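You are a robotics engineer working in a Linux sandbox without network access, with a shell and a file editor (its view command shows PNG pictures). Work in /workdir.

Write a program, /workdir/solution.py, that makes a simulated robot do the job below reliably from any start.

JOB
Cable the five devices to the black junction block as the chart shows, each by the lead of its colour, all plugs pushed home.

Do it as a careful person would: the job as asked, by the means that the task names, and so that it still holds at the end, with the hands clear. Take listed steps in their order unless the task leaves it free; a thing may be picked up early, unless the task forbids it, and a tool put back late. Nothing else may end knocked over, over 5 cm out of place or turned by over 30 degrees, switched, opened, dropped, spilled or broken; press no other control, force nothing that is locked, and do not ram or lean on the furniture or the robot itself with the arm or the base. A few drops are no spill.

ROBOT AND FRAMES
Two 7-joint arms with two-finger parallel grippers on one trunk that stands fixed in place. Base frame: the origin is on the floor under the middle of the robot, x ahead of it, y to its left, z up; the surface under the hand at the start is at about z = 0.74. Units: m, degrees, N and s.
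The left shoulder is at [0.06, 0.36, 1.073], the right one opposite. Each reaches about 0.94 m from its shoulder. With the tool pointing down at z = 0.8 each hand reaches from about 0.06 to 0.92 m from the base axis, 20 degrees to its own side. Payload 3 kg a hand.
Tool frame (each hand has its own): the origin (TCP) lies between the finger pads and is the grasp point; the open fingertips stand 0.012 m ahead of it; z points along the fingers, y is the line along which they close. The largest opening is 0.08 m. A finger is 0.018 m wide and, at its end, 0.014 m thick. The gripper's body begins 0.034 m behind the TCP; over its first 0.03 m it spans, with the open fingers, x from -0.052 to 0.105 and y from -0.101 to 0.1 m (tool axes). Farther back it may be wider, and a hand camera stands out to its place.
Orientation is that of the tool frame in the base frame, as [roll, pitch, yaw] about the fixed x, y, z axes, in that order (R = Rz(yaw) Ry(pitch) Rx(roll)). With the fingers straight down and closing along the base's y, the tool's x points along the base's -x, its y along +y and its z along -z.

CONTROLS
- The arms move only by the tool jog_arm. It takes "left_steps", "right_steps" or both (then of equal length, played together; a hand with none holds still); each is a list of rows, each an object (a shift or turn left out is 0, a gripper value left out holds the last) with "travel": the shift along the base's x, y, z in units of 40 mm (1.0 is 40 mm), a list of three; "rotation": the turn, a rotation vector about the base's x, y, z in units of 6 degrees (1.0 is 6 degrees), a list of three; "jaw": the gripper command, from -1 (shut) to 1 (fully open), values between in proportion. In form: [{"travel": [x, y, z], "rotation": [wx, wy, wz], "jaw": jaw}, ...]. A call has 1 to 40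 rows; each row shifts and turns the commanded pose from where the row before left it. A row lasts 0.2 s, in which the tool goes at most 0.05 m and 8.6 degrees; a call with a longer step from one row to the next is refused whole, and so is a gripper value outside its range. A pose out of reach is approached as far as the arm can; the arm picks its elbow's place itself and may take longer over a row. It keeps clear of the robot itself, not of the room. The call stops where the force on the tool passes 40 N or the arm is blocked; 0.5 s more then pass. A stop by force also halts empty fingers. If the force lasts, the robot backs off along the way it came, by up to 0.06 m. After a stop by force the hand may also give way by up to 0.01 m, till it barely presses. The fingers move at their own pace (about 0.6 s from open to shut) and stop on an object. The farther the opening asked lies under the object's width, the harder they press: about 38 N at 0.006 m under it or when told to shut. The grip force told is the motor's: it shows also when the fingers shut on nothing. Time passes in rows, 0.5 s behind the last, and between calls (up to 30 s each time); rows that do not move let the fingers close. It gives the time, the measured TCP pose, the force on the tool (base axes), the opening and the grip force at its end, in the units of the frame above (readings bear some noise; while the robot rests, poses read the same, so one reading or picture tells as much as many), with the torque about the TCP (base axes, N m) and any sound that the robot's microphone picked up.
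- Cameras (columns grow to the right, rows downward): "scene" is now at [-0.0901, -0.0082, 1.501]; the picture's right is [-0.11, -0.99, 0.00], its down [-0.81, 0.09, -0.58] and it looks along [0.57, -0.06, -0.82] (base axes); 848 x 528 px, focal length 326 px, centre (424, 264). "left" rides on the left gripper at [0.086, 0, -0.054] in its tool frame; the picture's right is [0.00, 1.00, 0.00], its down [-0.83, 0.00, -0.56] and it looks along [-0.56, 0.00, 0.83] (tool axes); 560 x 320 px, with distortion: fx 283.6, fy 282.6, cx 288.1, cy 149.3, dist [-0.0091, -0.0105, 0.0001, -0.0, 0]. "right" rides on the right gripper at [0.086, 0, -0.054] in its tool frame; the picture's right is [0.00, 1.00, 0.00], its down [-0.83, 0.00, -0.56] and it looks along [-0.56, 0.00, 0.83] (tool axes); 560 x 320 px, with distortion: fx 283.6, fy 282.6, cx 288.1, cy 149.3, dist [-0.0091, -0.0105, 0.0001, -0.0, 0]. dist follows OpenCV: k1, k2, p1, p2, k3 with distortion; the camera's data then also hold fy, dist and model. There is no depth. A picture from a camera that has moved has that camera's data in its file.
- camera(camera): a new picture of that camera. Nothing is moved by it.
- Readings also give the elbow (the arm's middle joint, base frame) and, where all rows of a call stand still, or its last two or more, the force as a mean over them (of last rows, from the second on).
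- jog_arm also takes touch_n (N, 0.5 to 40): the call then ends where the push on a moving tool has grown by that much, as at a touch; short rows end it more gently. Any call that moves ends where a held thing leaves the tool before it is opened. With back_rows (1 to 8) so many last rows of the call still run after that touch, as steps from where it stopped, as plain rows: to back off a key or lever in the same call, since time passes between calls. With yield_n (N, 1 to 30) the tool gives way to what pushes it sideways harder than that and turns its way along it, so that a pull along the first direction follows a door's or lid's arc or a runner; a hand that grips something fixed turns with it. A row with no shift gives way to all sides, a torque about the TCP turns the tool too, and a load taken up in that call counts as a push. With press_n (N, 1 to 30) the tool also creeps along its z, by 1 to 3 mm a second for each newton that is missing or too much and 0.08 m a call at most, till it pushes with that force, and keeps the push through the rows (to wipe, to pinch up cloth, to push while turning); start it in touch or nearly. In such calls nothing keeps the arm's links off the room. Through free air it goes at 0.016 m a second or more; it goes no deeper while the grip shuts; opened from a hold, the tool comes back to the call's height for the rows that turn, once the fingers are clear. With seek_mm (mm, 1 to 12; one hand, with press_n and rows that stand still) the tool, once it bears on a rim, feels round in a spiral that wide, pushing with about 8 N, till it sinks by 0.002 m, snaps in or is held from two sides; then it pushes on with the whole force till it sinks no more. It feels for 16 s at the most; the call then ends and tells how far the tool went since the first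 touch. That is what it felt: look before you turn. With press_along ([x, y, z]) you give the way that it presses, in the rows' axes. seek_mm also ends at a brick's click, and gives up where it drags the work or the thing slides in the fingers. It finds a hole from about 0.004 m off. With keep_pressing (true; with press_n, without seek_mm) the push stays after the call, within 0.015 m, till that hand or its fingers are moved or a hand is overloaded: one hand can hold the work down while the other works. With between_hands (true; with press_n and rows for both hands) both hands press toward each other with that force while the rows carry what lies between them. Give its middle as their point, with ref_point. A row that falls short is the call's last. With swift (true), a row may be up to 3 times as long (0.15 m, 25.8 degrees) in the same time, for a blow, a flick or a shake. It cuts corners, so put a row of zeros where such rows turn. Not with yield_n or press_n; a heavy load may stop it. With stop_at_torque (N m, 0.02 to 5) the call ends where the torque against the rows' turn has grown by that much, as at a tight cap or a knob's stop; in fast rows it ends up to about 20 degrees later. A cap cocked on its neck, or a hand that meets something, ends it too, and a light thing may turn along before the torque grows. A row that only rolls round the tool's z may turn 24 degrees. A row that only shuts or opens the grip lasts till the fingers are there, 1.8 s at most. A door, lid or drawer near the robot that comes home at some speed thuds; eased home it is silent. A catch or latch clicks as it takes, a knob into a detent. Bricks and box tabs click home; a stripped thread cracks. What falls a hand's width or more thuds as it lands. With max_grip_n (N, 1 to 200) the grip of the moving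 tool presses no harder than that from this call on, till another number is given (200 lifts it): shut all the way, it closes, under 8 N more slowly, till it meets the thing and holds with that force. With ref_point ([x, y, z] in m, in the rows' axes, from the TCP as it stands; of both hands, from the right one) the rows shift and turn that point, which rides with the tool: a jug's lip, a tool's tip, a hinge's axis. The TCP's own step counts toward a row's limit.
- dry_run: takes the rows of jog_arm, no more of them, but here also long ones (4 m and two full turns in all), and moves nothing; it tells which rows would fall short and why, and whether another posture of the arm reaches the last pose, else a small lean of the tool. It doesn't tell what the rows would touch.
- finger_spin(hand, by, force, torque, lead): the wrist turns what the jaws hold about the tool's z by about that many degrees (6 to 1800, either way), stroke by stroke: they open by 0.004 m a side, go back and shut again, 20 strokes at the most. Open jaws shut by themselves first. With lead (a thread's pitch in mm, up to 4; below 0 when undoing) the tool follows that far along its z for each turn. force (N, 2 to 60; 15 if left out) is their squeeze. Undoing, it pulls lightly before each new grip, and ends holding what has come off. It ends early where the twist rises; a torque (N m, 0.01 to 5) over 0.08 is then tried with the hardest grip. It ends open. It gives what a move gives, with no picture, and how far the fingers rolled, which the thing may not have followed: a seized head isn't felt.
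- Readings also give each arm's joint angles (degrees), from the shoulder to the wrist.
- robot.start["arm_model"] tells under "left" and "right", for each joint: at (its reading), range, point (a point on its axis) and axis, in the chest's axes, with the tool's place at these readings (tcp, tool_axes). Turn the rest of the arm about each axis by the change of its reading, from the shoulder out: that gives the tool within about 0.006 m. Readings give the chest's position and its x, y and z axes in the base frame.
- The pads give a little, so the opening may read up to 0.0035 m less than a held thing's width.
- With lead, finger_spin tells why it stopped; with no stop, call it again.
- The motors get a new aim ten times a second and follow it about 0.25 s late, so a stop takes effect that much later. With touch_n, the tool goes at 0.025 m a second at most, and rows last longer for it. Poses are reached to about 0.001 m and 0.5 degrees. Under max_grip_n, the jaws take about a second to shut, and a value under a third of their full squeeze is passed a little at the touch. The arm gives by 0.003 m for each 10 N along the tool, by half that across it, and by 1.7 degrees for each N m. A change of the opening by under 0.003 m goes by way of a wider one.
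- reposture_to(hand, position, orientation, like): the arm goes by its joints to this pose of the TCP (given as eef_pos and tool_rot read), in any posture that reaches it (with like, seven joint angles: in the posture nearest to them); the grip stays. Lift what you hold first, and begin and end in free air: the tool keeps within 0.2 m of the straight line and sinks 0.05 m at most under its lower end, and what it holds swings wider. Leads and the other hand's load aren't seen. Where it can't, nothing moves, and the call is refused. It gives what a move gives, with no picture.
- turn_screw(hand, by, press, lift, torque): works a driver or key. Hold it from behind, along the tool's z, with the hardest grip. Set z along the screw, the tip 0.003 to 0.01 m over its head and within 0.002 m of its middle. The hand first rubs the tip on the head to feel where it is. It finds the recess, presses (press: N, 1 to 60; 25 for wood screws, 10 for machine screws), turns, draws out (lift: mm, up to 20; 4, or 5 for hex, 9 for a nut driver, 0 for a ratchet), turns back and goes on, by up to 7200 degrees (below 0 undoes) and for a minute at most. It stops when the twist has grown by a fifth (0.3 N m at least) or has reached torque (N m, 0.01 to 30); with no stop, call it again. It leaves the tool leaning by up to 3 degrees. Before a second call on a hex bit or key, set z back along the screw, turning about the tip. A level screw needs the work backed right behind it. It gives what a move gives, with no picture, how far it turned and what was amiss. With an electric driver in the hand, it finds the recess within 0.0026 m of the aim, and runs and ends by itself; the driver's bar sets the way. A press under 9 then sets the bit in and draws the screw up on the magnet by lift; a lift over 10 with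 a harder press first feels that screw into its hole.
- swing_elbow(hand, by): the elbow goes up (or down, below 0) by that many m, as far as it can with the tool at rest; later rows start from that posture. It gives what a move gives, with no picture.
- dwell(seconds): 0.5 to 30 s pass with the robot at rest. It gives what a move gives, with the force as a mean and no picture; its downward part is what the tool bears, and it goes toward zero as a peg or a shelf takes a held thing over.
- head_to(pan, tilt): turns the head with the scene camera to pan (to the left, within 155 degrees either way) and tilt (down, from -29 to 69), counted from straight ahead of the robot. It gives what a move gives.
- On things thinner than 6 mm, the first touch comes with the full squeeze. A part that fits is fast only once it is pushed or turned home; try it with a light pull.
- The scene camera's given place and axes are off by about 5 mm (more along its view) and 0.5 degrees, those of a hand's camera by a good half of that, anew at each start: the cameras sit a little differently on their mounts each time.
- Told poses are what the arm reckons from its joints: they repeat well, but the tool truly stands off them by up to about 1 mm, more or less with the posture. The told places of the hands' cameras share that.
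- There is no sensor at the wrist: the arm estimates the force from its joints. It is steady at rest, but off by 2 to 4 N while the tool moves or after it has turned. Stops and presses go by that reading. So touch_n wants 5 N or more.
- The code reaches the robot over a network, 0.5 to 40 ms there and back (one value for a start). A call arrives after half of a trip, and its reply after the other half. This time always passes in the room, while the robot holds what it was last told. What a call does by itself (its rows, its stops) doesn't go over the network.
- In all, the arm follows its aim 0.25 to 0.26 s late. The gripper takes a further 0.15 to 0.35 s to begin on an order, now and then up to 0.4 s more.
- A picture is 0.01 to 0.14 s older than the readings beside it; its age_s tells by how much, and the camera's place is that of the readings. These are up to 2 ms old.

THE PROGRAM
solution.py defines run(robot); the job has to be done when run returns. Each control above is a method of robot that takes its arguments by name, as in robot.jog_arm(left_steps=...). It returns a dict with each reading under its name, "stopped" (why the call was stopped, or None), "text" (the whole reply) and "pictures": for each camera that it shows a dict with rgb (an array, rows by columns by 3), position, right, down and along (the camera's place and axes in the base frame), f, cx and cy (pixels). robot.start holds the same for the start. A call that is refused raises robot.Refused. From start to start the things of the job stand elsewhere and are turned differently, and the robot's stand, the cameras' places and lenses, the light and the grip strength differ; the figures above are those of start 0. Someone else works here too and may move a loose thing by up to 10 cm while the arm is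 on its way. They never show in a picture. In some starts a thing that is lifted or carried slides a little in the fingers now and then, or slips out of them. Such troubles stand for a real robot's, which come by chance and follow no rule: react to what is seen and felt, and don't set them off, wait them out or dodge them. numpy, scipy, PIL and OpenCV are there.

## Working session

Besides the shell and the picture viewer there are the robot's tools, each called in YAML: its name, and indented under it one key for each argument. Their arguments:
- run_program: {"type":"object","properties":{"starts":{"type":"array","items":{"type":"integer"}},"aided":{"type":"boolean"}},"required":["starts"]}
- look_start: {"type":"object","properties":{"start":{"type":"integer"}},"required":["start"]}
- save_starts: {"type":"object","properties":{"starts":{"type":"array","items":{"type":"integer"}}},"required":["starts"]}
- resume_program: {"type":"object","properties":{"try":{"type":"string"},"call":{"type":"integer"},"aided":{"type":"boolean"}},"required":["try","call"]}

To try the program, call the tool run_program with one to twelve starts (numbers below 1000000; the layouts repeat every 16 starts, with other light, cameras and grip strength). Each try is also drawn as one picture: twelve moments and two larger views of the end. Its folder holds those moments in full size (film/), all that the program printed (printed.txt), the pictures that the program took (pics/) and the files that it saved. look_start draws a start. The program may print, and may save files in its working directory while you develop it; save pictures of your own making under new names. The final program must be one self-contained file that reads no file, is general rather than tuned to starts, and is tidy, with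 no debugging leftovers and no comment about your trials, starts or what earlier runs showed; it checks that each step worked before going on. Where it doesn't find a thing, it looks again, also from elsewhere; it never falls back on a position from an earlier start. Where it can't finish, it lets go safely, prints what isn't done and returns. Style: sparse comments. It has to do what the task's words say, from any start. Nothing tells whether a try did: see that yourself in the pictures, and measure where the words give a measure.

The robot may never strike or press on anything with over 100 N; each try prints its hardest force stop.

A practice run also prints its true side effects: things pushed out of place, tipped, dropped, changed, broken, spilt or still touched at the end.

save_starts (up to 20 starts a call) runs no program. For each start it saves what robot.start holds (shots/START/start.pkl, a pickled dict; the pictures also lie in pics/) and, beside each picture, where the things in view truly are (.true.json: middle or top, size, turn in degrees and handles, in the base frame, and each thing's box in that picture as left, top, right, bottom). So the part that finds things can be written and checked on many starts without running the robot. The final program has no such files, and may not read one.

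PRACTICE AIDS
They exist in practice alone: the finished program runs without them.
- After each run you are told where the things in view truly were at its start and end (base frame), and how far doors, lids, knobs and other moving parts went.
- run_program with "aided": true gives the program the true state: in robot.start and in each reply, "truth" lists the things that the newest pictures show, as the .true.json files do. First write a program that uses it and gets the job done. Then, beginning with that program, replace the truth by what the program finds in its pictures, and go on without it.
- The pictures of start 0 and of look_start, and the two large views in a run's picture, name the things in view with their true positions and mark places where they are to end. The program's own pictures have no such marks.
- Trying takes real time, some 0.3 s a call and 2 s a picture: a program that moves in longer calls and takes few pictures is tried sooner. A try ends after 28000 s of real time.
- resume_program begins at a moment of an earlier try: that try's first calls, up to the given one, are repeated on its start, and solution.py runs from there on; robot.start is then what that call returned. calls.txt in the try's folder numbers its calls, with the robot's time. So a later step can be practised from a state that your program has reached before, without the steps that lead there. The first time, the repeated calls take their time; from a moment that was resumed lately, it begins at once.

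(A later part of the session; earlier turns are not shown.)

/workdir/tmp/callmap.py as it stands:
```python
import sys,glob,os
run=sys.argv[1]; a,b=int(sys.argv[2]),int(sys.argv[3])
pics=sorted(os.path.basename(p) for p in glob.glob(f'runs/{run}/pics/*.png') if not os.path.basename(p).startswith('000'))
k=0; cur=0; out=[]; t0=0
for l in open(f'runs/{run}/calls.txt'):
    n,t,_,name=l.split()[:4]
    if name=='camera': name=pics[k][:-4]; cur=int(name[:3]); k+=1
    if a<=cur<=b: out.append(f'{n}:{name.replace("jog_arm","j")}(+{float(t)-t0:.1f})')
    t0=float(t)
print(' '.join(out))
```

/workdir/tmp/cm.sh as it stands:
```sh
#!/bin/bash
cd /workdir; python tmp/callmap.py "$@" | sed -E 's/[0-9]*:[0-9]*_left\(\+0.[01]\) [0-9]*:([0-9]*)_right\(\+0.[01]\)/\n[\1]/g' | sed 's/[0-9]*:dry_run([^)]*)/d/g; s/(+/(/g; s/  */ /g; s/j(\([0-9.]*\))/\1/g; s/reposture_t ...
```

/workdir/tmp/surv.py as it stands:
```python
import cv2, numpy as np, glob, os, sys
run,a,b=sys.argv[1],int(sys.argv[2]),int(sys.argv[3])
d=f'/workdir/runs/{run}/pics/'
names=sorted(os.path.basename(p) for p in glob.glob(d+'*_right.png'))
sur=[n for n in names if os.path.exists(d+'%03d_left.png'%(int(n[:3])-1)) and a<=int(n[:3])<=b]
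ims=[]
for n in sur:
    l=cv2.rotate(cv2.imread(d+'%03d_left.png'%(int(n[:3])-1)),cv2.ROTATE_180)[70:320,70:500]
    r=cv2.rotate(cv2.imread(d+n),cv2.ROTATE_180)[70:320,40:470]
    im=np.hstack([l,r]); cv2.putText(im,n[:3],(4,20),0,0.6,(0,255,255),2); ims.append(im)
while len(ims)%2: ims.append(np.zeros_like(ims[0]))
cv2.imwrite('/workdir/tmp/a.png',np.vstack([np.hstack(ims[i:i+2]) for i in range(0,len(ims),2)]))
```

View /workdir/runs/066_start81/film.png

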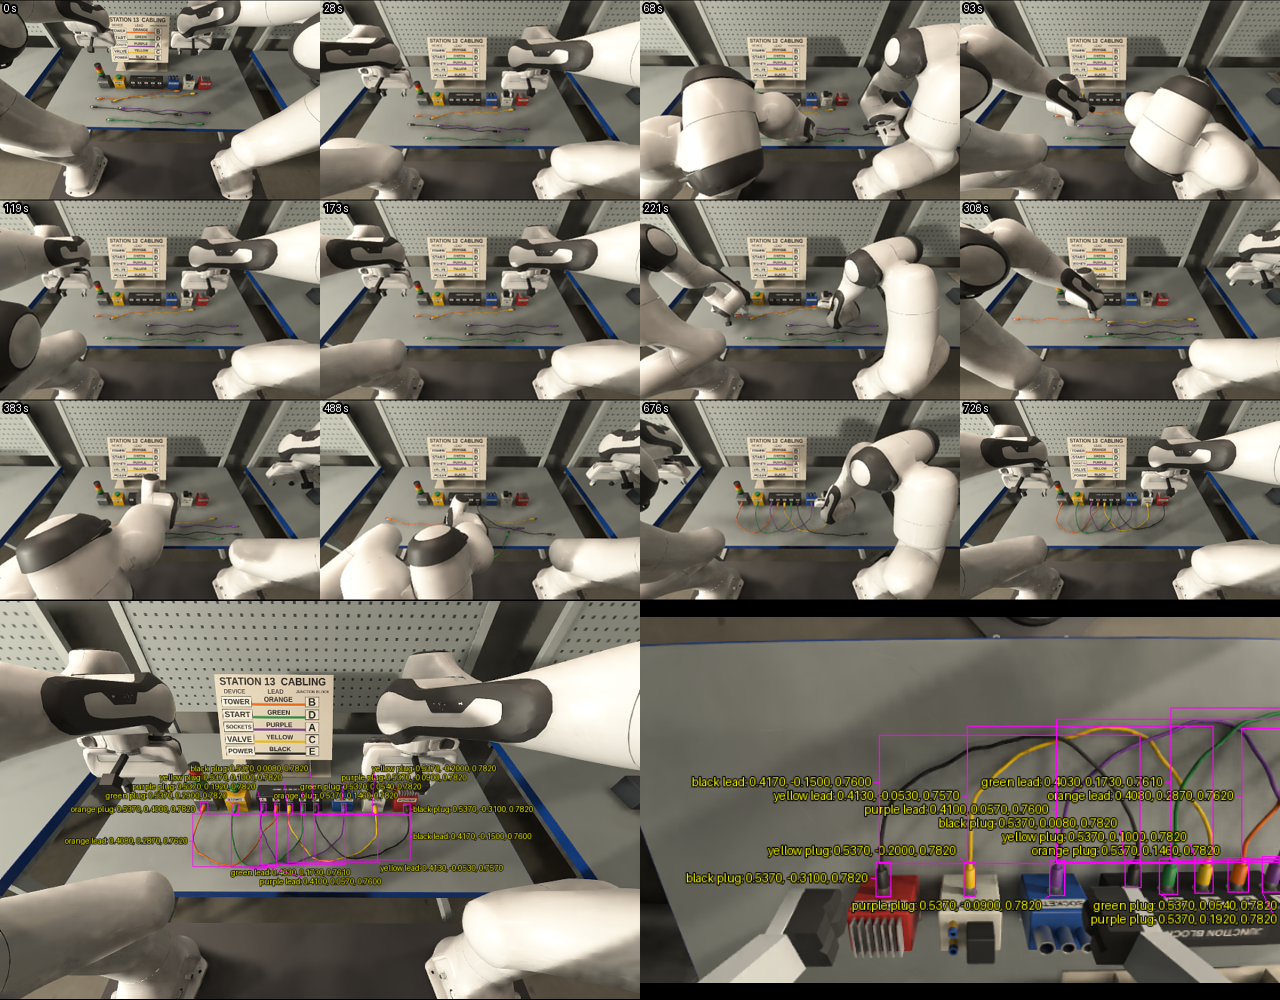

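run_program:
  starts: [85,86,89,90,84,91,97,99,93,88,101,106]

```text
start 85: the program ran to its end; ended at 514 s after 310 calls; force stops 0; side effects: none; picture: runs/067_start85/film.png
truly, at the start (base frame, m): orange lead middle [0.457, 0.09, 0.745]; orange plug middle [0.514, 0.348, 0.747], turned -174.0 degrees; orange plug middle [0.408, -0.169, 0.747], turned -174.0 degrees; green lead middle [0.281, 0.101, 0.743]; green plug middle [0.279, 0.373, 0.747], turned -180.0 degrees; green plug middle [0.283, -0.171, 0.747], turned -180.0 degrees; purple lead middle [0.371, -0.019, 0.743]; purple plug middle [0.361, 0.253, 0.747], turned -178.0 degrees; purple plug middle [0.381, -0.291, 0.747], turned -178.0 degrees; yellow lead middle [0.454, 0.114, 0.743]; yellow plug middle [0.409, 0.369, 0.747], turned 166.0 degrees; yellow plug middle [0.509, -0.141, 0.747], turned 173.0 degrees; black lead middle [0.335, 0.062, 0.743]; black plug middle [0.323, 0.334, 0.747], turned -178.0 degrees; black plug middle [0.346, -0.21, 0.747], turned -178.0 degrees; cabling chart middle [0.802, 0.029, 0.918], turned -100.0 degrees
truly, at the end (base frame, m): orange lead middle [0.405, 0.271, 0.76]; orange plug middle [0.537, 0.4, 0.782], turned 90.0 degrees; orange plug middle [0.537, 0.146, 0.782], turned -90.0 degrees; green lead middle [0.403, 0.173, 0.76]; green plug middle [0.537, 0.29, 0.782], turned 90.0 degrees; green plug middle [0.537, 0.054, 0.782], turned -91.0 degrees; purple lead middle [0.41, 0.051, 0.759]; purple plug middle [0.537, 0.192, 0.782], turned 90.0 degrees; purple plug middle [0.537, -0.09, 0.782], turned -90.0 degrees; yellow lead middle [0.413, -0.058, 0.757]; yellow plug middle [0.537, 0.1, 0.781], turned 90.0 degrees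; yellow plug middle [0.537, -0.2, 0.782], turned -90.0 degrees; black lead middle [0.416, -0.151, 0.76]; black plug middle [0.537, 0.008, 0.782], turned 91.0 degrees; black plug middle [0.537, -0.31, 0.782], turned -90.0 degrees

start 86: the program ran to its end; ended at 554 s after 323 calls; force stops 0; side effects: none; picture: runs/067_start86/film.png
truly, at the start (base frame, m): orange lead middle [0.515, -0.053, 0.743]; orange plug middle [0.5, 0.218, 0.747], turned 178.0 degrees; orange plug middle [0.527, -0.325, 0.747], turned 179.0 degrees; green lead middle [0.368, -0.156, 0.743]; green plug middle [0.302, 0.106, 0.747], turned -176.0 degrees; green plug middle [0.43, -0.419, 0.747], turned -168.0 degrees; purple lead middle [0.497, -0.202, 0.744]; purple plug middle [0.53, 0.068, 0.747], turned 164.0 degrees; purple plug middle [0.492, -0.474, 0.747], turned 180.0 degrees; yellow lead middle [0.467, -0.115, 0.743]; yellow plug middle [0.46, 0.157, 0.747], turned -179.0 degrees; yellow plug middle [0.475, -0.387, 0.747], turned -179.0 degrees; black lead middle [0.351, 0.029, 0.745]; black plug middle [0.335, 0.299, 0.747], turned -177.0 degrees; black plug middle [0.323, -0.239, 0.747], turned 170.0 degrees; cabling chart middle [0.772, -0.145, 0.918], turned -94.0 degrees
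truly, at the end (base frame, m): orange lead middle [0.405, 0.122, 0.759]; orange plug middle [0.537, 0.25, 0.782], turned 91.0 degrees; orange plug middle [0.537, -0.004, 0.782], turned -90.0 degrees; green lead middle [0.403, 0.021, 0.76]; green plug middle [0.537, 0.14, 0.782], turned 90.0 degrees; green plug middle [0.537, -0.096, 0.782], turned -90.0 degrees; purple lead middle [0.408, -0.102, 0.759]; purple plug middle [0.537, 0.041, 0.782], turned 92.0 degrees; purple plug middle [0.537, -0.24, 0.782], turned -90.0 degrees; yellow lead middle [0.413, -0.205, 0.757]; yellow plug middle [0.537, -0.05, 0.781], turned 91.0 degrees; yellow plug middle [0.537, -0.35, 0.782], turned -90.0 degrees; black lead middle [0.416, -0.3, 0.759]; black plug middle [0.537, -0.142, 0.782], turned 90.0 degrees; black plug middle [0.537, -0.46, 0.782], turned -90.0 degrees

start 89: the program ran to its end; ended at 738 s after 437 calls; force stops 0; side effects: none; picture: runs/067_start89/film.png
truly, at the start (base frame, m): orange lead middle [0.487, 0.094, 0.744]; orange plug middle [0.466, 0.358, 0.747], turned 171.0 degrees; orange plug middle [0.523, -0.17, 0.747], turned 177.0 degrees; green lead middle [0.297, -0.105, 0.743]; green plug middle [0.276, 0.16, 0.747], turned 170.0 degrees; green plug middle [0.345, -0.37, 0.747], turned -179.0 degrees; purple lead middle [0.408, 0.048, 0.743]; purple plug middle [0.422, 0.32, 0.747], turned 177.0 degrees; purple plug middle [0.394, -0.223, 0.747], turned 177.0 degrees; yellow lead middle [0.491, -0.111, 0.743]; yellow plug middle [0.517, 0.159, 0.747], turned 176.0 degrees; yellow plug middle [0.475, -0.382, 0.747], turned 176.0 degrees; black lead middle [0.323, 0.01, 0.744]; black plug middle [0.299, 0.281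, 0.747], turned -174.0 degrees; black plug middle [0.317, -0.261, 0.748], turned 170.0 degrees; cabling chart middle [0.829, 0.13, 0.918], turned -111.0 degrees
truly, at the end (base frame, m): orange lead middle [0.406, 0.222, 0.759]; orange plug middle [0.537, 0.35, 0.782], turned 91.0 degrees; orange plug middle [0.537, 0.096, 0.782], turned -90.0 degrees; green lead middle [0.403, 0.121, 0.76]; green plug middle [0.537, 0.239, 0.782], turned 91.0 degrees; green plug middle [0.537, 0.004, 0.782], turned -90.0 degrees; purple lead middle [0.409, -0.002, 0.76]; purple plug middle [0.537, 0.141, 0.782], turned 91.0 degrees; purple plug middle [0.537, -0.14, 0.782], turned -90.0 degrees; yellow lead middle [0.412, -0.099, 0.762]; yellow plug middle [0.537, 0.05, 0.782], turned 90.0 degrees; yellow plug middle [0.537, -0.25, 0.782], turned -90.0 degrees; black lead middle [0.417, -0.201, 0.758]; black plug middle [0.537, -0.042, 0.781], turned 90.0 degrees; black plug middle [0.537, -0.36, 0.782], turned -90.0 degrees

start 90: the program ran to its end; ended at 1096 s after 661 calls; force stops 3, the hardest at 48 N; side effects: io green lead a on the floor; picture: runs/067_start90/film.png
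truly, at the start (base frame, m): orange lead middle [0.501, -0.044, 0.746]; orange plug middle [0.509, 0.228, 0.747], turned 176.0 degrees; orange plug middle [0.503, -0.317, 0.747], turned -179.0 degrees; green lead middle [0.305, 0.048, 0.743]; green plug middle [0.303, 0.32, 0.747], turned -180.0 degrees; green plug middle [0.307, -0.224, 0.747], turned -180.0 degrees; purple lead middle [0.375, -0.008, 0.743]; purple plug middle [0.395, 0.264, 0.747], turned 176.0 degrees; purple plug middle [0.354, -0.279, 0.747], turned 176.0 degrees; yellow lead middle [0.507, 0.059, 0.743]; yellow plug middle [0.527, 0.329, 0.747], turned 180.0 degrees; yellow plug middle [0.481, -0.211, 0.747], turned 178.0 degrees; black lead middle [0.414, 0.101, 0.743]; black plug middle [0.425, 0.373, 0.747], turned 178.0 degrees; black plug middle [0.403, -0.171, 0.747], turned 178.0 degrees; cabling chart middle [0.836, 0.113, 0.918], turned -79.0 degrees
truly, at the end (base frame, m): orange lead middle [0.405, 0.273, 0.76]; orange plug middle [0.537, 0.4, 0.783], turned 90.0 degrees; orange plug middle [0.537, 0.146, 0.781], turned -90.0 degrees; green lead middle [0.217, -0.345, 0.018]; green plug middle [0.155, -0.086, 0.053], turned 15.0 degrees; purple lead middle [0.409, 0.051, 0.761]; purple plug middle [0.537, 0.192, 0.782], turned 90.0 degrees; purple plug middle [0.537, -0.09, 0.781], turned -90.0 degrees; yellow lead middle [0.413, -0.049, 0.757]; yellow plug middle [0.537, 0.1, 0.782], turned 90.0 degrees; yellow plug middle [0.537, -0.2, 0.781], turned -90.0 degrees; black lead middle [0.417, -0.149, 0.758]; black plug middle [0.537, 0.008, 0.782], turned 90.0 degrees; black plug middle [0.537, -0.31, 0.781], turned -90.0 degrees
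Not done: the green lead's device end.
Not done: the green lead's block end.

start 84: the program ran to its end; ended at 496 s after 285 calls; force stops 0; side effects: none; picture: runs/067_start84/film.png
truly, at the start (base frame, m): orange lead middle [0.593, 0.141, 0.743]; orange plug middle [0.567, 0.412, 0.747], turned -177.0 degrees; orange plug middle [0.607, -0.13, 0.747], turned -174.0 degrees; green lead middle [0.389, -0.019, 0.743]; green plug middle [0.385, 0.253, 0.747], turned -179.0 degrees; green plug middle [0.394, -0.291, 0.747], turned -179.0 degrees; purple lead middle [0.509, 0.081, 0.744]; purple plug middle [0.592, 0.335, 0.748], turned 160.0 degrees; purple plug middle [0.486, -0.186, 0.747], turned -179.0 degrees; yellow lead middle [0.557, 0.049, 0.743]; yellow plug middle [0.538, 0.32, 0.747], turned 176.0 degrees; yellow plug middle [0.578, -0.223, 0.747], turned -177.0 degrees; black lead middle [0.463, -0.002, 0.743]; black plug middle [0.477, 0.27, 0.747], turned 177.0 degrees; black plug middle [0.449, -0.273, 0.747], turned 177.0 degrees
truly, at the end (base frame, m): orange lead middle [0.505, 0.222, 0.759]; orange plug middle [0.637, 0.349, 0.782], turned 91.0 degrees; orange plug middle [0.637, 0.096, 0.782], turned -90.0 degrees; green lead middle [0.503, 0.121, 0.76]; green plug middle [0.637, 0.239, 0.782], turned 91.0 degrees; green plug middle [0.637, 0.004, 0.781], turned -90.0 degrees; purple lead middle [0.509, 0.002, 0.759]; purple plug middle [0.637, 0.142, 0.782], turned 90.0 degrees; purple plug middle [0.637, -0.14, 0.782], turned -90.0 degrees; yellow lead middle [0.513, -0.107, 0.758]; yellow plug middle [0.637, 0.05, 0.782], turned 90.0 degrees; yellow plug middle [0.637, -0.25, 0.782], turned -90.0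 degrees; black lead middle [0.516, -0.2, 0.761]; black plug middle [0.637, -0.042, 0.782], turned 90.0 degrees; black plug middle [0.637, -0.36, 0.782], turned -90.0 degrees

start 91: the program ran to its end; ended at 515 s after 311 calls; force stops 0; side effects: none; picture: runs/067_start91/film.png
truly, at the start (base frame, m): orange lead middle [0.41, 0.061, 0.745]; orange plug middle [0.441, 0.331, 0.747], turned 174.0 degrees; orange plug middle [0.419, -0.207, 0.747], turned -166.0 degrees; green lead middle [0.305, -0.121, 0.743]; green plug middle [0.286, 0.151, 0.747], turned -176.0 degrees; green plug middle [0.323, -0.392, 0.747], turned -176.0 degrees; purple lead middle [0.502, -0.047, 0.743]; purple plug middle [0.5, 0.225, 0.747], turned -180.0 degrees; purple plug middle [0.504, -0.319, 0.747], turned -180.0 degrees; yellow lead middle [0.426, 0.025, 0.743]; yellow plug middle [0.389, 0.292, 0.747], turned -179.0 degrees; yellow plug middle [0.466, -0.242, 0.747], turned -176.0 degrees; black lead middle [0.347, -0.011, 0.743]; black plug middle [0.342, 0.261, 0.747], turned -179.0 degrees; black plug middle [0.353, -0.283, 0.747], turned -179.0 degrees; cabling chart middle [0.771, -0.119, 0.918], turned -93.0 degrees
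truly, at the end (base frame, m): orange lead middle [0.405, 0.172, 0.76]; orange plug middle [0.537, 0.3, 0.782], turned 90.0 degrees; orange plug middle [0.537, 0.046, 0.782], turned -90.0 degrees; green lead middle [0.403, 0.072, 0.762]; green plug middle [0.537, 0.19, 0.782], turned 91.0 degrees; green plug middle [0.537, -0.046, 0.782], turned -90.0 degrees; purple lead middle [0.41, -0.05, 0.757]; purple plug middle [0.537, 0.092, 0.782], turned 90.0 degrees; purple plug middle [0.537, -0.19, 0.782], turned -90.0 degrees; yellow lead middle [0.413, -0.151, 0.758]; yellow plug middle [0.537, 0.0, 0.782], turned 91.0 degrees; yellow plug middle [0.537, -0.3, 0.782], turned -90.0 degrees; black lead middle [0.417, -0.251, 0.759]; black plug middle [0.537, -0.092, 0.782], turned 90.0 degrees; black plug middle [0.537, -0.41, 0.782], turned -89.0 degrees

start 97: the program ran to its end; ended at 648 s after 459 calls; force stops 0; side effects: none; picture: runs/067_start97/film.png
truly, at the start (base frame, m): orange lead middle [0.493, 0.147, 0.747]; orange plug middle [0.459, 0.416, 0.747], turned 5.0 degrees; orange plug middle [0.536, -0.121, 0.747], turned 3.0 degrees; green lead middle [0.289, 0.031, 0.743]; green plug middle [0.297, 0.303, 0.747], turned 178.0 degrees; green plug middle [0.28, -0.24, 0.747], turned 178.0 degrees; purple lead middle [0.372, -0.024, 0.743]; purple plug middle [0.384, 0.248, 0.747], turned 177.0 degrees; purple plug middle [0.36, -0.296, 0.747], turned 177.0 degrees; yellow lead middle [0.488, 0.039, 0.743]; yellow plug middle [0.442, 0.304, 0.748], turned -155.0 degrees; yellow plug middle [0.514, -0.232, 0.747], turned -173.0 degrees; black lead middle [0.366, 0.163, 0.743]; black plug middle [0.389, 0.434, 0.747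], turned 175.0 degrees; black plug middle [0.343, -0.109, 0.747], turned 175.0 degrees; cabling chart middle [0.833, 0.157, 0.918], turned -90.0 degrees
truly, at the end (base frame, m): orange lead middle [0.405, 0.276, 0.762]; orange plug middle [0.537, 0.4, 0.782], turned -90.0 degrees; orange plug middle [0.537, 0.146, 0.782], turned 90.0 degrees; green lead middle [0.412, 0.144, 0.762]; green plug middle [0.537, 0.29, 0.781], turned 91.0 degrees; green plug middle [0.537, 0.054, 0.782], turned -90.0 degrees; purple lead middle [0.409, 0.047, 0.76]; purple plug middle [0.537, 0.192, 0.781], turned 90.0 degrees; purple plug middle [0.537, -0.09, 0.782], turned -90.0 degrees; yellow lead middle [0.413, -0.05, 0.758]; yellow plug middle [0.537, 0.1, 0.782], turned 90.0 degrees; yellow plug middle [0.537, -0.2, 0.782], turned -90.0 degrees; black lead middle [0.429, -0.123, 0.767]; black plug middle [0.537, 0.008, 0.782], turned 90.0 degrees; black plug middle [0.537, -0.31, 0.782], turned -90.0 degrees

start 99: the program ran to its end; ended at 562 s after 342 calls; force stops 0; side effects: none; picture: runs/067_start99/film.png
truly, at the start (base frame, m): orange lead middle [0.464, 0.106, 0.745]; orange plug middle [0.498, 0.373, 0.748], turned 171.0 degrees; orange plug middle [0.499, -0.156, 0.748], turned -157.0 degrees; green lead middle [0.335, -0.075, 0.743]; green plug middle [0.313, 0.196, 0.747], turned -175.0 degrees; green plug middle [0.358, -0.346, 0.747], turned -175.0 degrees; purple lead middle [0.463, -0.046, 0.743]; purple plug middle [0.515, 0.221, 0.748], turned 169.0 degrees; purple plug middle [0.411, -0.313, 0.748], turned 168.0 degrees; yellow lead middle [0.47, 0.011, 0.745]; yellow plug middle [0.452, 0.281, 0.748], turned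 -179.0 degrees; yellow plug middle [0.526, -0.253, 0.748], turned -162.0 degrees; black lead middle [0.363, 0.125, 0.745]; black plug middle [0.322, 0.394, 0.747], turned -175.0 degrees; black plug middle [0.429, -0.138, 0.747], turned -166.0 degrees; cabling chart middle [0.813, -0.038, 0.918], turned -99.0 degrees
truly, at the end (base frame, m): orange lead middle [0.405, 0.274, 0.758]; orange plug middle [0.537, 0.4, 0.782], turned 90.0 degrees; orange plug middle [0.537, 0.146, 0.782], turned -90.0 degrees; green lead middle [0.403, 0.171, 0.761]; green plug middle [0.537, 0.29, 0.782], turned 90.0 degrees; green plug middle [0.537, 0.054, 0.782], turned -90.0 degrees; purple lead middle [0.41, 0.052, 0.759]; purple plug middle [0.537, 0.192, 0.782], turned 90.0 degrees; purple plug middle [0.537, -0.09, 0.782], turned -91.0 degrees; yellow lead middle [0.413, -0.049, 0.759]; yellow plug middle [0.537, 0.1, 0.782], turned 90.0 degrees; yellow plug middle [0.537, -0.2, 0.782], turned -91.0 degrees; black lead middle [0.417, -0.15, 0.76]; black plug middle [0.537, 0.008, 0.783], turned 90.0 degrees; black plug middle [0.537, -0.31, 0.782], turned -90.0 degrees

start 93: the program ran to its end; ended at 553 s after 318 calls; force stops 0; side effects: none; picture: runs/067_start93/film.png
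truly, at the start (base frame, m): orange lead middle [0.463, -0.017, 0.743]; orange plug middle [0.454, 0.255, 0.747], turned -179.0 degrees; orange plug middle [0.481, -0.288, 0.747], turned -175.0 degrees; green lead middle [0.359, -0.201, 0.743]; green plug middle [0.357, 0.071, 0.747], turned -179.0 degrees; green plug middle [0.362, -0.473, 0.747], turned -179.0 degrees; purple lead middle [0.544, -0.021, 0.743]; purple plug middle [0.5, 0.245, 0.747], turned -177.0 degrees; purple plug middle [0.568, -0.288, 0.747], turned 175.0 degrees; yellow lead middle [0.531, -0.176, 0.744]; yellow plug middle [0.548, 0.094, 0.747], turned -178.0 degrees; yellow plug middle [0.523, -0.446, 0.747], turned -177.0 degrees; black lead middle [0.437, -0.191, 0.743]; black plug middle [0.405, 0.079, 0.747], turned -173.0 degrees; black plug middle [0.475, -0.461, 0.747], turned -171.0 degrees; cabling chart middle [0.83, -0.035, 0.918], turned -90.0 degrees
truly, at the end (base frame, m): orange lead middle [0.455, 0.123, 0.759]; orange plug middle [0.587, 0.25, 0.782], turned 90.0 degrees; orange plug middle [0.587, -0.004, 0.782], turned -90.0 degrees; green lead middle [0.453, 0.021, 0.76]; green plug middle [0.587, 0.14, 0.782], turned 90.0 degrees; green plug middle [0.587, -0.096, 0.782], turned -90.0 degrees; purple lead middle [0.46, -0.096, 0.759]; purple plug middle [0.587, 0.042, 0.782], turned 90.0 degrees; purple plug middle [0.587, -0.24, 0.782], turned -90.0 degrees; yellow lead middle [0.463, -0.204, 0.758]; yellow plug middle [0.587, -0.05, 0.782], turned 90.0 degrees; yellow plug middle [0.587, -0.35, 0.782], turned -90.0 degrees; black lead middle [0.467, -0.301, 0.76]; black plug middle [0.587, -0.142, 0.782], turned 90.0 degrees; black plug middle [0.587,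 -0.46, 0.782], turned -90.0 degrees

start 88: the program ran to its end; ended at 773 s after 482 calls; force stops 0; side effects: none; picture: runs/067_start88/film.png
truly, at the start (base frame, m): orange lead middle [0.471, 0.007, 0.744]; orange plug middle [0.451, 0.278, 0.747], turned -178.0 degrees; orange plug middle [0.475, -0.264, 0.747], turned 180.0 degrees; green lead middle [0.297, -0.179, 0.743]; green plug middle [0.279, 0.093, 0.747], turned -176.0 degrees; green plug middle [0.315, -0.45, 0.747], turned -176.0 degrees; purple lead middle [0.345, -0.149, 0.743]; purple plug middle [0.318, 0.122, 0.747], turned -174.0 degrees; purple plug middle [0.371, -0.42, 0.747], turned -174.0 degrees; yellow lead middle [0.524, 0.013, 0.743]; yellow plug middle [0.517, 0.284, 0.747], turned -179.0 degrees; yellow plug middle [0.53, -0.259, 0.747], turned -179.0 degrees; black lead middle [0.457, -0.078, 0.743]; black plug middle [0.396, 0.185, 0.747], turned -171.0 degrees; black plug middle [0.519, -0.34, 0.747], turned -179.0 degrees; cabling chart middle [0.817, -0.089, 0.918], turned -99.0 degrees
truly, at the end (base frame, m): orange lead middle [0.405, 0.12, 0.76]; orange plug middle [0.537, 0.25, 0.782], turned 89.0 degrees; orange plug middle [0.537, -0.004, 0.782], turned -90.0 degrees; green lead middle [0.403, 0.022, 0.758]; green plug middle [0.537, 0.14, 0.782], turned 90.0 degrees; green plug middle [0.537, -0.096, 0.782], turned -90.0 degrees; purple lead middle [0.409, -0.098, 0.761]; purple plug middle [0.537, 0.042, 0.782], turned 90.0 degrees; purple plug middle [0.537, -0.24, 0.781], turned -89.0 degrees; yellow lead middle [0.413, -0.203, 0.757]; yellow plug middle [0.537, -0.05, 0.781], turned 90.0 degrees; yellow plug middle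 [0.537, -0.35, 0.782], turned -90.0 degrees; black lead middle [0.417, -0.3, 0.759]; black plug middle [0.537, -0.142, 0.782], turned 90.0 degrees; black plug middle [0.537, -0.46, 0.782], turned -90.0 degrees

start 101: the program ran to its end; ended at 567 s after 349 calls; force stops 0; side effects: none; picture: runs/067_start101/film.png
truly, at the start (base frame, m): orange lead middle [0.457, 0.09, 0.745]; orange plug middle [0.515, 0.348, 0.747], turned -174.0 degrees; orange plug middle [0.408, -0.169, 0.747], turned -174.0 degrees; green lead middle [0.281, 0.101, 0.743]; green plug middle [0.279, 0.373, 0.747], turned -180.0 degrees; green plug middle [0.283, -0.171, 0.747], turned -180.0 degrees; purple lead middle [0.371, -0.019, 0.743]; purple plug middle [0.361, 0.253, 0.747], turned -178.0 degrees; purple plug middle [0.381, -0.291, 0.747], turned -178.0 degrees; yellow lead middle [0.454, 0.114, 0.743]; yellow plug middle [0.409, 0.369, 0.747], turned 166.0 degrees; yellow plug middle [0.509, -0.141, 0.747], turned 173.0 degrees; black lead middle [0.335, 0.062, 0.743]; black plug middle [0.323, 0.334, 0.747], turned -178.0 degrees; black plug middle [0.346, -0.21, 0.747], turned -178.0 degrees; cabling chart middle [0.802, 0.029, 0.918], turned -100.0 degrees
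truly, at the end (base frame, m): orange lead middle [0.405, 0.271, 0.759]; orange plug middle [0.537, 0.4, 0.782], turned 90.0 degrees; orange plug middle [0.537, 0.146, 0.782], turned -90.0 degrees; green lead middle [0.403, 0.171, 0.761]; green plug middle [0.537, 0.29, 0.782], turned 90.0 degrees; green plug middle [0.537, 0.054, 0.782], turned -90.0 degrees; purple lead middle [0.409, 0.053, 0.76]; purple plug middle [0.537, 0.192, 0.782], turned 90.0 degrees; purple plug middle [0.537, -0.09, 0.782], turned -90.0 degrees; yellow lead middle [0.413, -0.055, 0.758]; yellow plug middle [0.537, 0.1, 0.782], turned 90.0 degrees; yellow plug middle [0.537, -0.2, 0.782], turned -90.0 degrees; black lead middle [0.417, -0.15, 0.76]; black plug middle [0.537, 0.008, 0.782], turned 90.0 degrees; black plug middle [0.537, -0.31, 0.782], turned -90.0 degrees

start 106: the program ran to its end; ended at 655 s after 448 calls; force stops 0; side effects: none; picture: runs/067_start106/film.png
truly, at the start (base frame, m): orange lead middle [0.501, -0.045, 0.746]; orange plug middle [0.509, 0.228, 0.747], turned 176.0 degrees; orange plug middle [0.502, -0.317, 0.747], turned -179.0 degrees; green lead middle [0.305, 0.048, 0.743]; green plug middle [0.303, 0.32, 0.747], turned -180.0 degrees; green plug middle [0.307, -0.224, 0.747], turned -180.0 degrees; purple lead middle [0.375, -0.008, 0.743]; purple plug middle [0.396, 0.263, 0.747], turned 176.0 degrees; purple plug middle [0.354, -0.279, 0.747], turned 176.0 degrees; yellow lead middle [0.507, 0.059, 0.743]; yellow plug middle [0.527, 0.329, 0.747], turned 180.0 degrees; yellow plug middle [0.481, -0.211, 0.747], turned 178.0 degrees; black lead middle [0.414, 0.101, 0.743]; black plug middle [0.426, 0.373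, 0.747], turned 178.0 degrees; black plug middle [0.403, -0.171, 0.747], turned 178.0 degrees; cabling chart middle [0.836, 0.113, 0.918], turned -79.0 degrees
truly, at the end (base frame, m): orange lead middle [0.406, 0.273, 0.759]; orange plug middle [0.537, 0.4, 0.783], turned 90.0 degrees; orange plug middle [0.537, 0.146, 0.782], turned -90.0 degrees; green lead middle [0.403, 0.174, 0.761]; green plug middle [0.537, 0.29, 0.782], turned 90.0 degrees; green plug middle [0.537, 0.054, 0.782], turned -90.0 degrees; purple lead middle [0.409, 0.051, 0.761]; purple plug middle [0.537, 0.192, 0.782], turned 91.0 degrees; purple plug middle [0.537, -0.09, 0.782], turned -90.0 degrees; yellow lead middle [0.413, -0.051, 0.758]; yellow plug middle [0.537, 0.099, 0.782], turned 91.0 degrees; yellow plug middle [0.537, -0.2, 0.782], turned -90.0 degrees; black lead middle [0.417, -0.149, 0.759]; black plug middle [0.537, 0.008, 0.782], turned 90.0 degrees; black plug middle [0.537, -0.31, 0.782], turned -90.0 degrees
```

```bash
cd /workdir; ls runs/067_start90/pics | grep png | tr '\n' ' ' | cut -c1-900; python tmp/surv.py 067_start90 15 150
```

```text
000_left.png 000_right.png 000_scene.png 003_scene.png 005_right.png 008_left.png 009_right.png 011_left.png 012_right.png 014_left.png 015_right.png 018_left.png 019_right.png 028_left.png 036_left.png 037_right.png 042_left.png 048_right.png 062_left.png 063_right.png 068_left.png 074_right.png 089_left.png 090_right.png 103_left.png 112_left.png 113_right.png 118_left.png 123_right.png 138_left.png 139_right.png 151_left.png 159_left.png 160_right.png 171_left.png 179_left.png 180_right.png 185_left.png 190_right.png 204_left.png 205_right.png 214_left.png 215_right.png 224_left.png 225_right.png 237_left.png 244_left.png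 245_right.png 257_left.png 264_left.png 265_right.png 274_left.png 275_right.png 284_left.png 285_right.png 297_left.png 304_left.png 305_right.png 314_left.png 315_right.png 331_right.png 345_left.png 346_right.png 349_left.png 350_right.png 361_left.png 362_right.p
```

View /workdir/tmp/a.png

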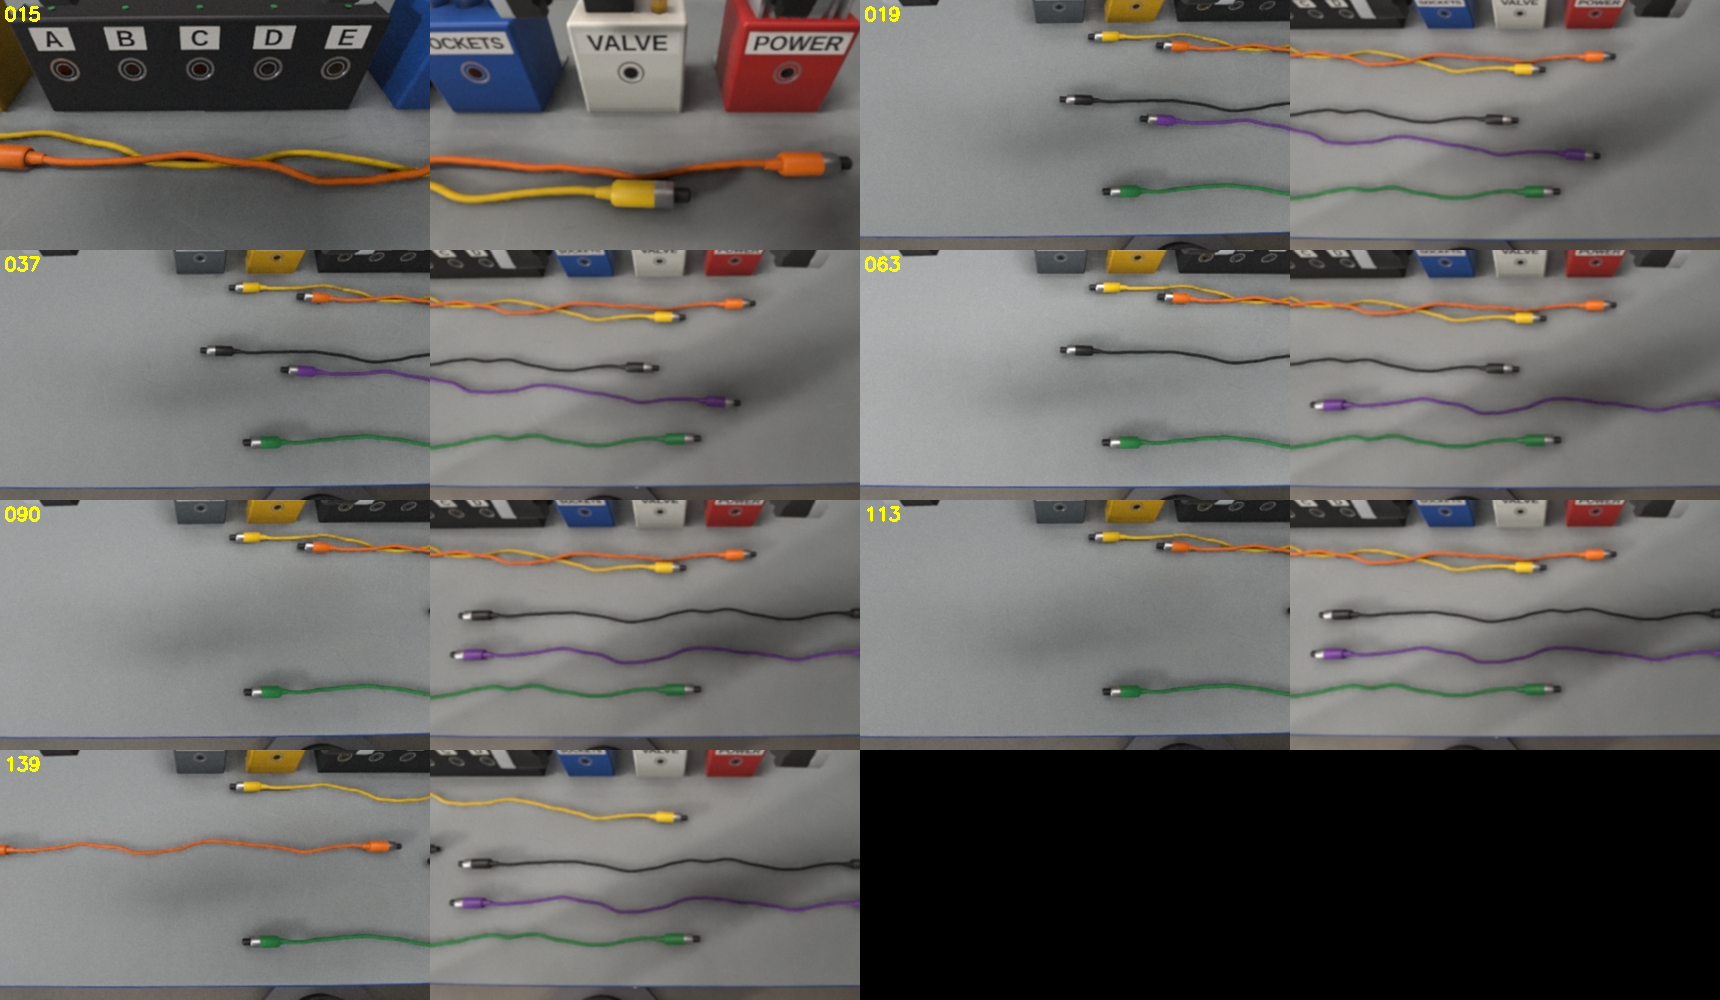

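```bash
cd /workdir; python tmp/surv.py 067_start90 155 350; cd runs/067_start90/pics; python - <<'E'
import cv2,numpy as np
ns=['028_left','103_left','151_left','171_left','237_left','257_left']
ims=[cv2.putText(cv2.rotate(cv2.imread(n+'.png'),cv2.ROTATE_180),n,(4,20),0,0.6,(0,255,255),2) for n in ns]
cv2.imwrite('/workdir/tmp/b.png',np.vstack([np.hstack(ims[:3]),np.hstack(ims[3:])]))
E
cd /workdir; tmp/cm.sh 067_start90 18 350 | cut -c1-260
```

```text
[019] d d d d d d 24:3.1 l d 27:3.2 28:0.9 29:3.3 30:R(2.8) 
[037] d d 35:3.8 l d 38:2.4 39:1.3 40:1.1 r d 43:2.6 44:1.2 45:1.2 46:3.1 47:1.3 48:1.0 49:1.4 50:3.1 51:R(2.1) 
[063] d d 56:4.0 l d 59:1.7 60:1.4 61:1.1 r d 64:1.4 65:1.3 66:1.2 67:3.9 68:0.9 69:1.0 70:1.6 71:4.2 72:R(3.5) 73:R(2.0) l r d d d d d d d d d 85:3.1 l d d 89:3.6 90:0.8 91:3.2 92:R(2.7) 
[113] d d 97:1.9 l d 100:1.1 101:1.4 102:1.7 r d 105:1.1 106:1.3 107:1.7 108:5.1 109:0.9 110:1.3 111:1.1 112:3.0 113:R(5.0) 114:R(2.1) 
[139] d d d d d d d d d 126:2.3 l d d 130:3.7 131:0.7 132:2.7 133:R(2.7) 
[160] d d d d d d d d d 145:3.1 l d d 149:3.8 150:0.7 151:3.3 152:R(3.4) 
[180] d d 157:2.0 l d 160:1.4 161:1.3 162:1.9 r d 165:1.2 166:1.4 167:2.0 168:4.1 169:0.9 170:0.9 171:1.2 172:6.7 173:R(3.4) 174:R(4.5) 
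[205] d 178:3.5 179:1.3 180:1.4 181:0.9 182:1.3 183:4.1 
[215] d 187:3.6 188:1.9 189:1.5 190:1.2 191:1.1 192:5.0 
[225] d d d d d d d d d 204:2.5 l d d 208:1.5 209:0.7 210:2.7 211:R(2.7) 
[245] d d d d d d d d d 223:3.1 l d d 227:1.9 228:0.9 229:3.2 230:R(2.7) 
[265] d 234:3.5 235:1.6 236:1.3 237:1.9 238:1.2 239:4.0 
[275] d 243:3.5 244:1.5 245:1.7 246:1.1 247:1.2 248:4.5 
[285] d d d d d d d d d 260:3.1 l d d 264:1.7 265:0.8 266:2.5 267:R(2.7) 
[305] d 271:2.8 272:1.9 273:1.5 274:1.2 275:1.1 276:4.5 
[315] d d d d d d d d d d d d d d 293:2.9 r d 296:2.5 297:1.4 298:1.1 299:2.5 300:0.9 301:1.5 302:2.2 303:R(2.3) 304:0.7 305:R(3.1) 306:1.6 
[346] 309:6.1 
[350] d 313:3.5 314:1.4 315:1.5 316:1.0 317:1.3 318:1.7 319:1.0 320:1.2 321:3.1
```

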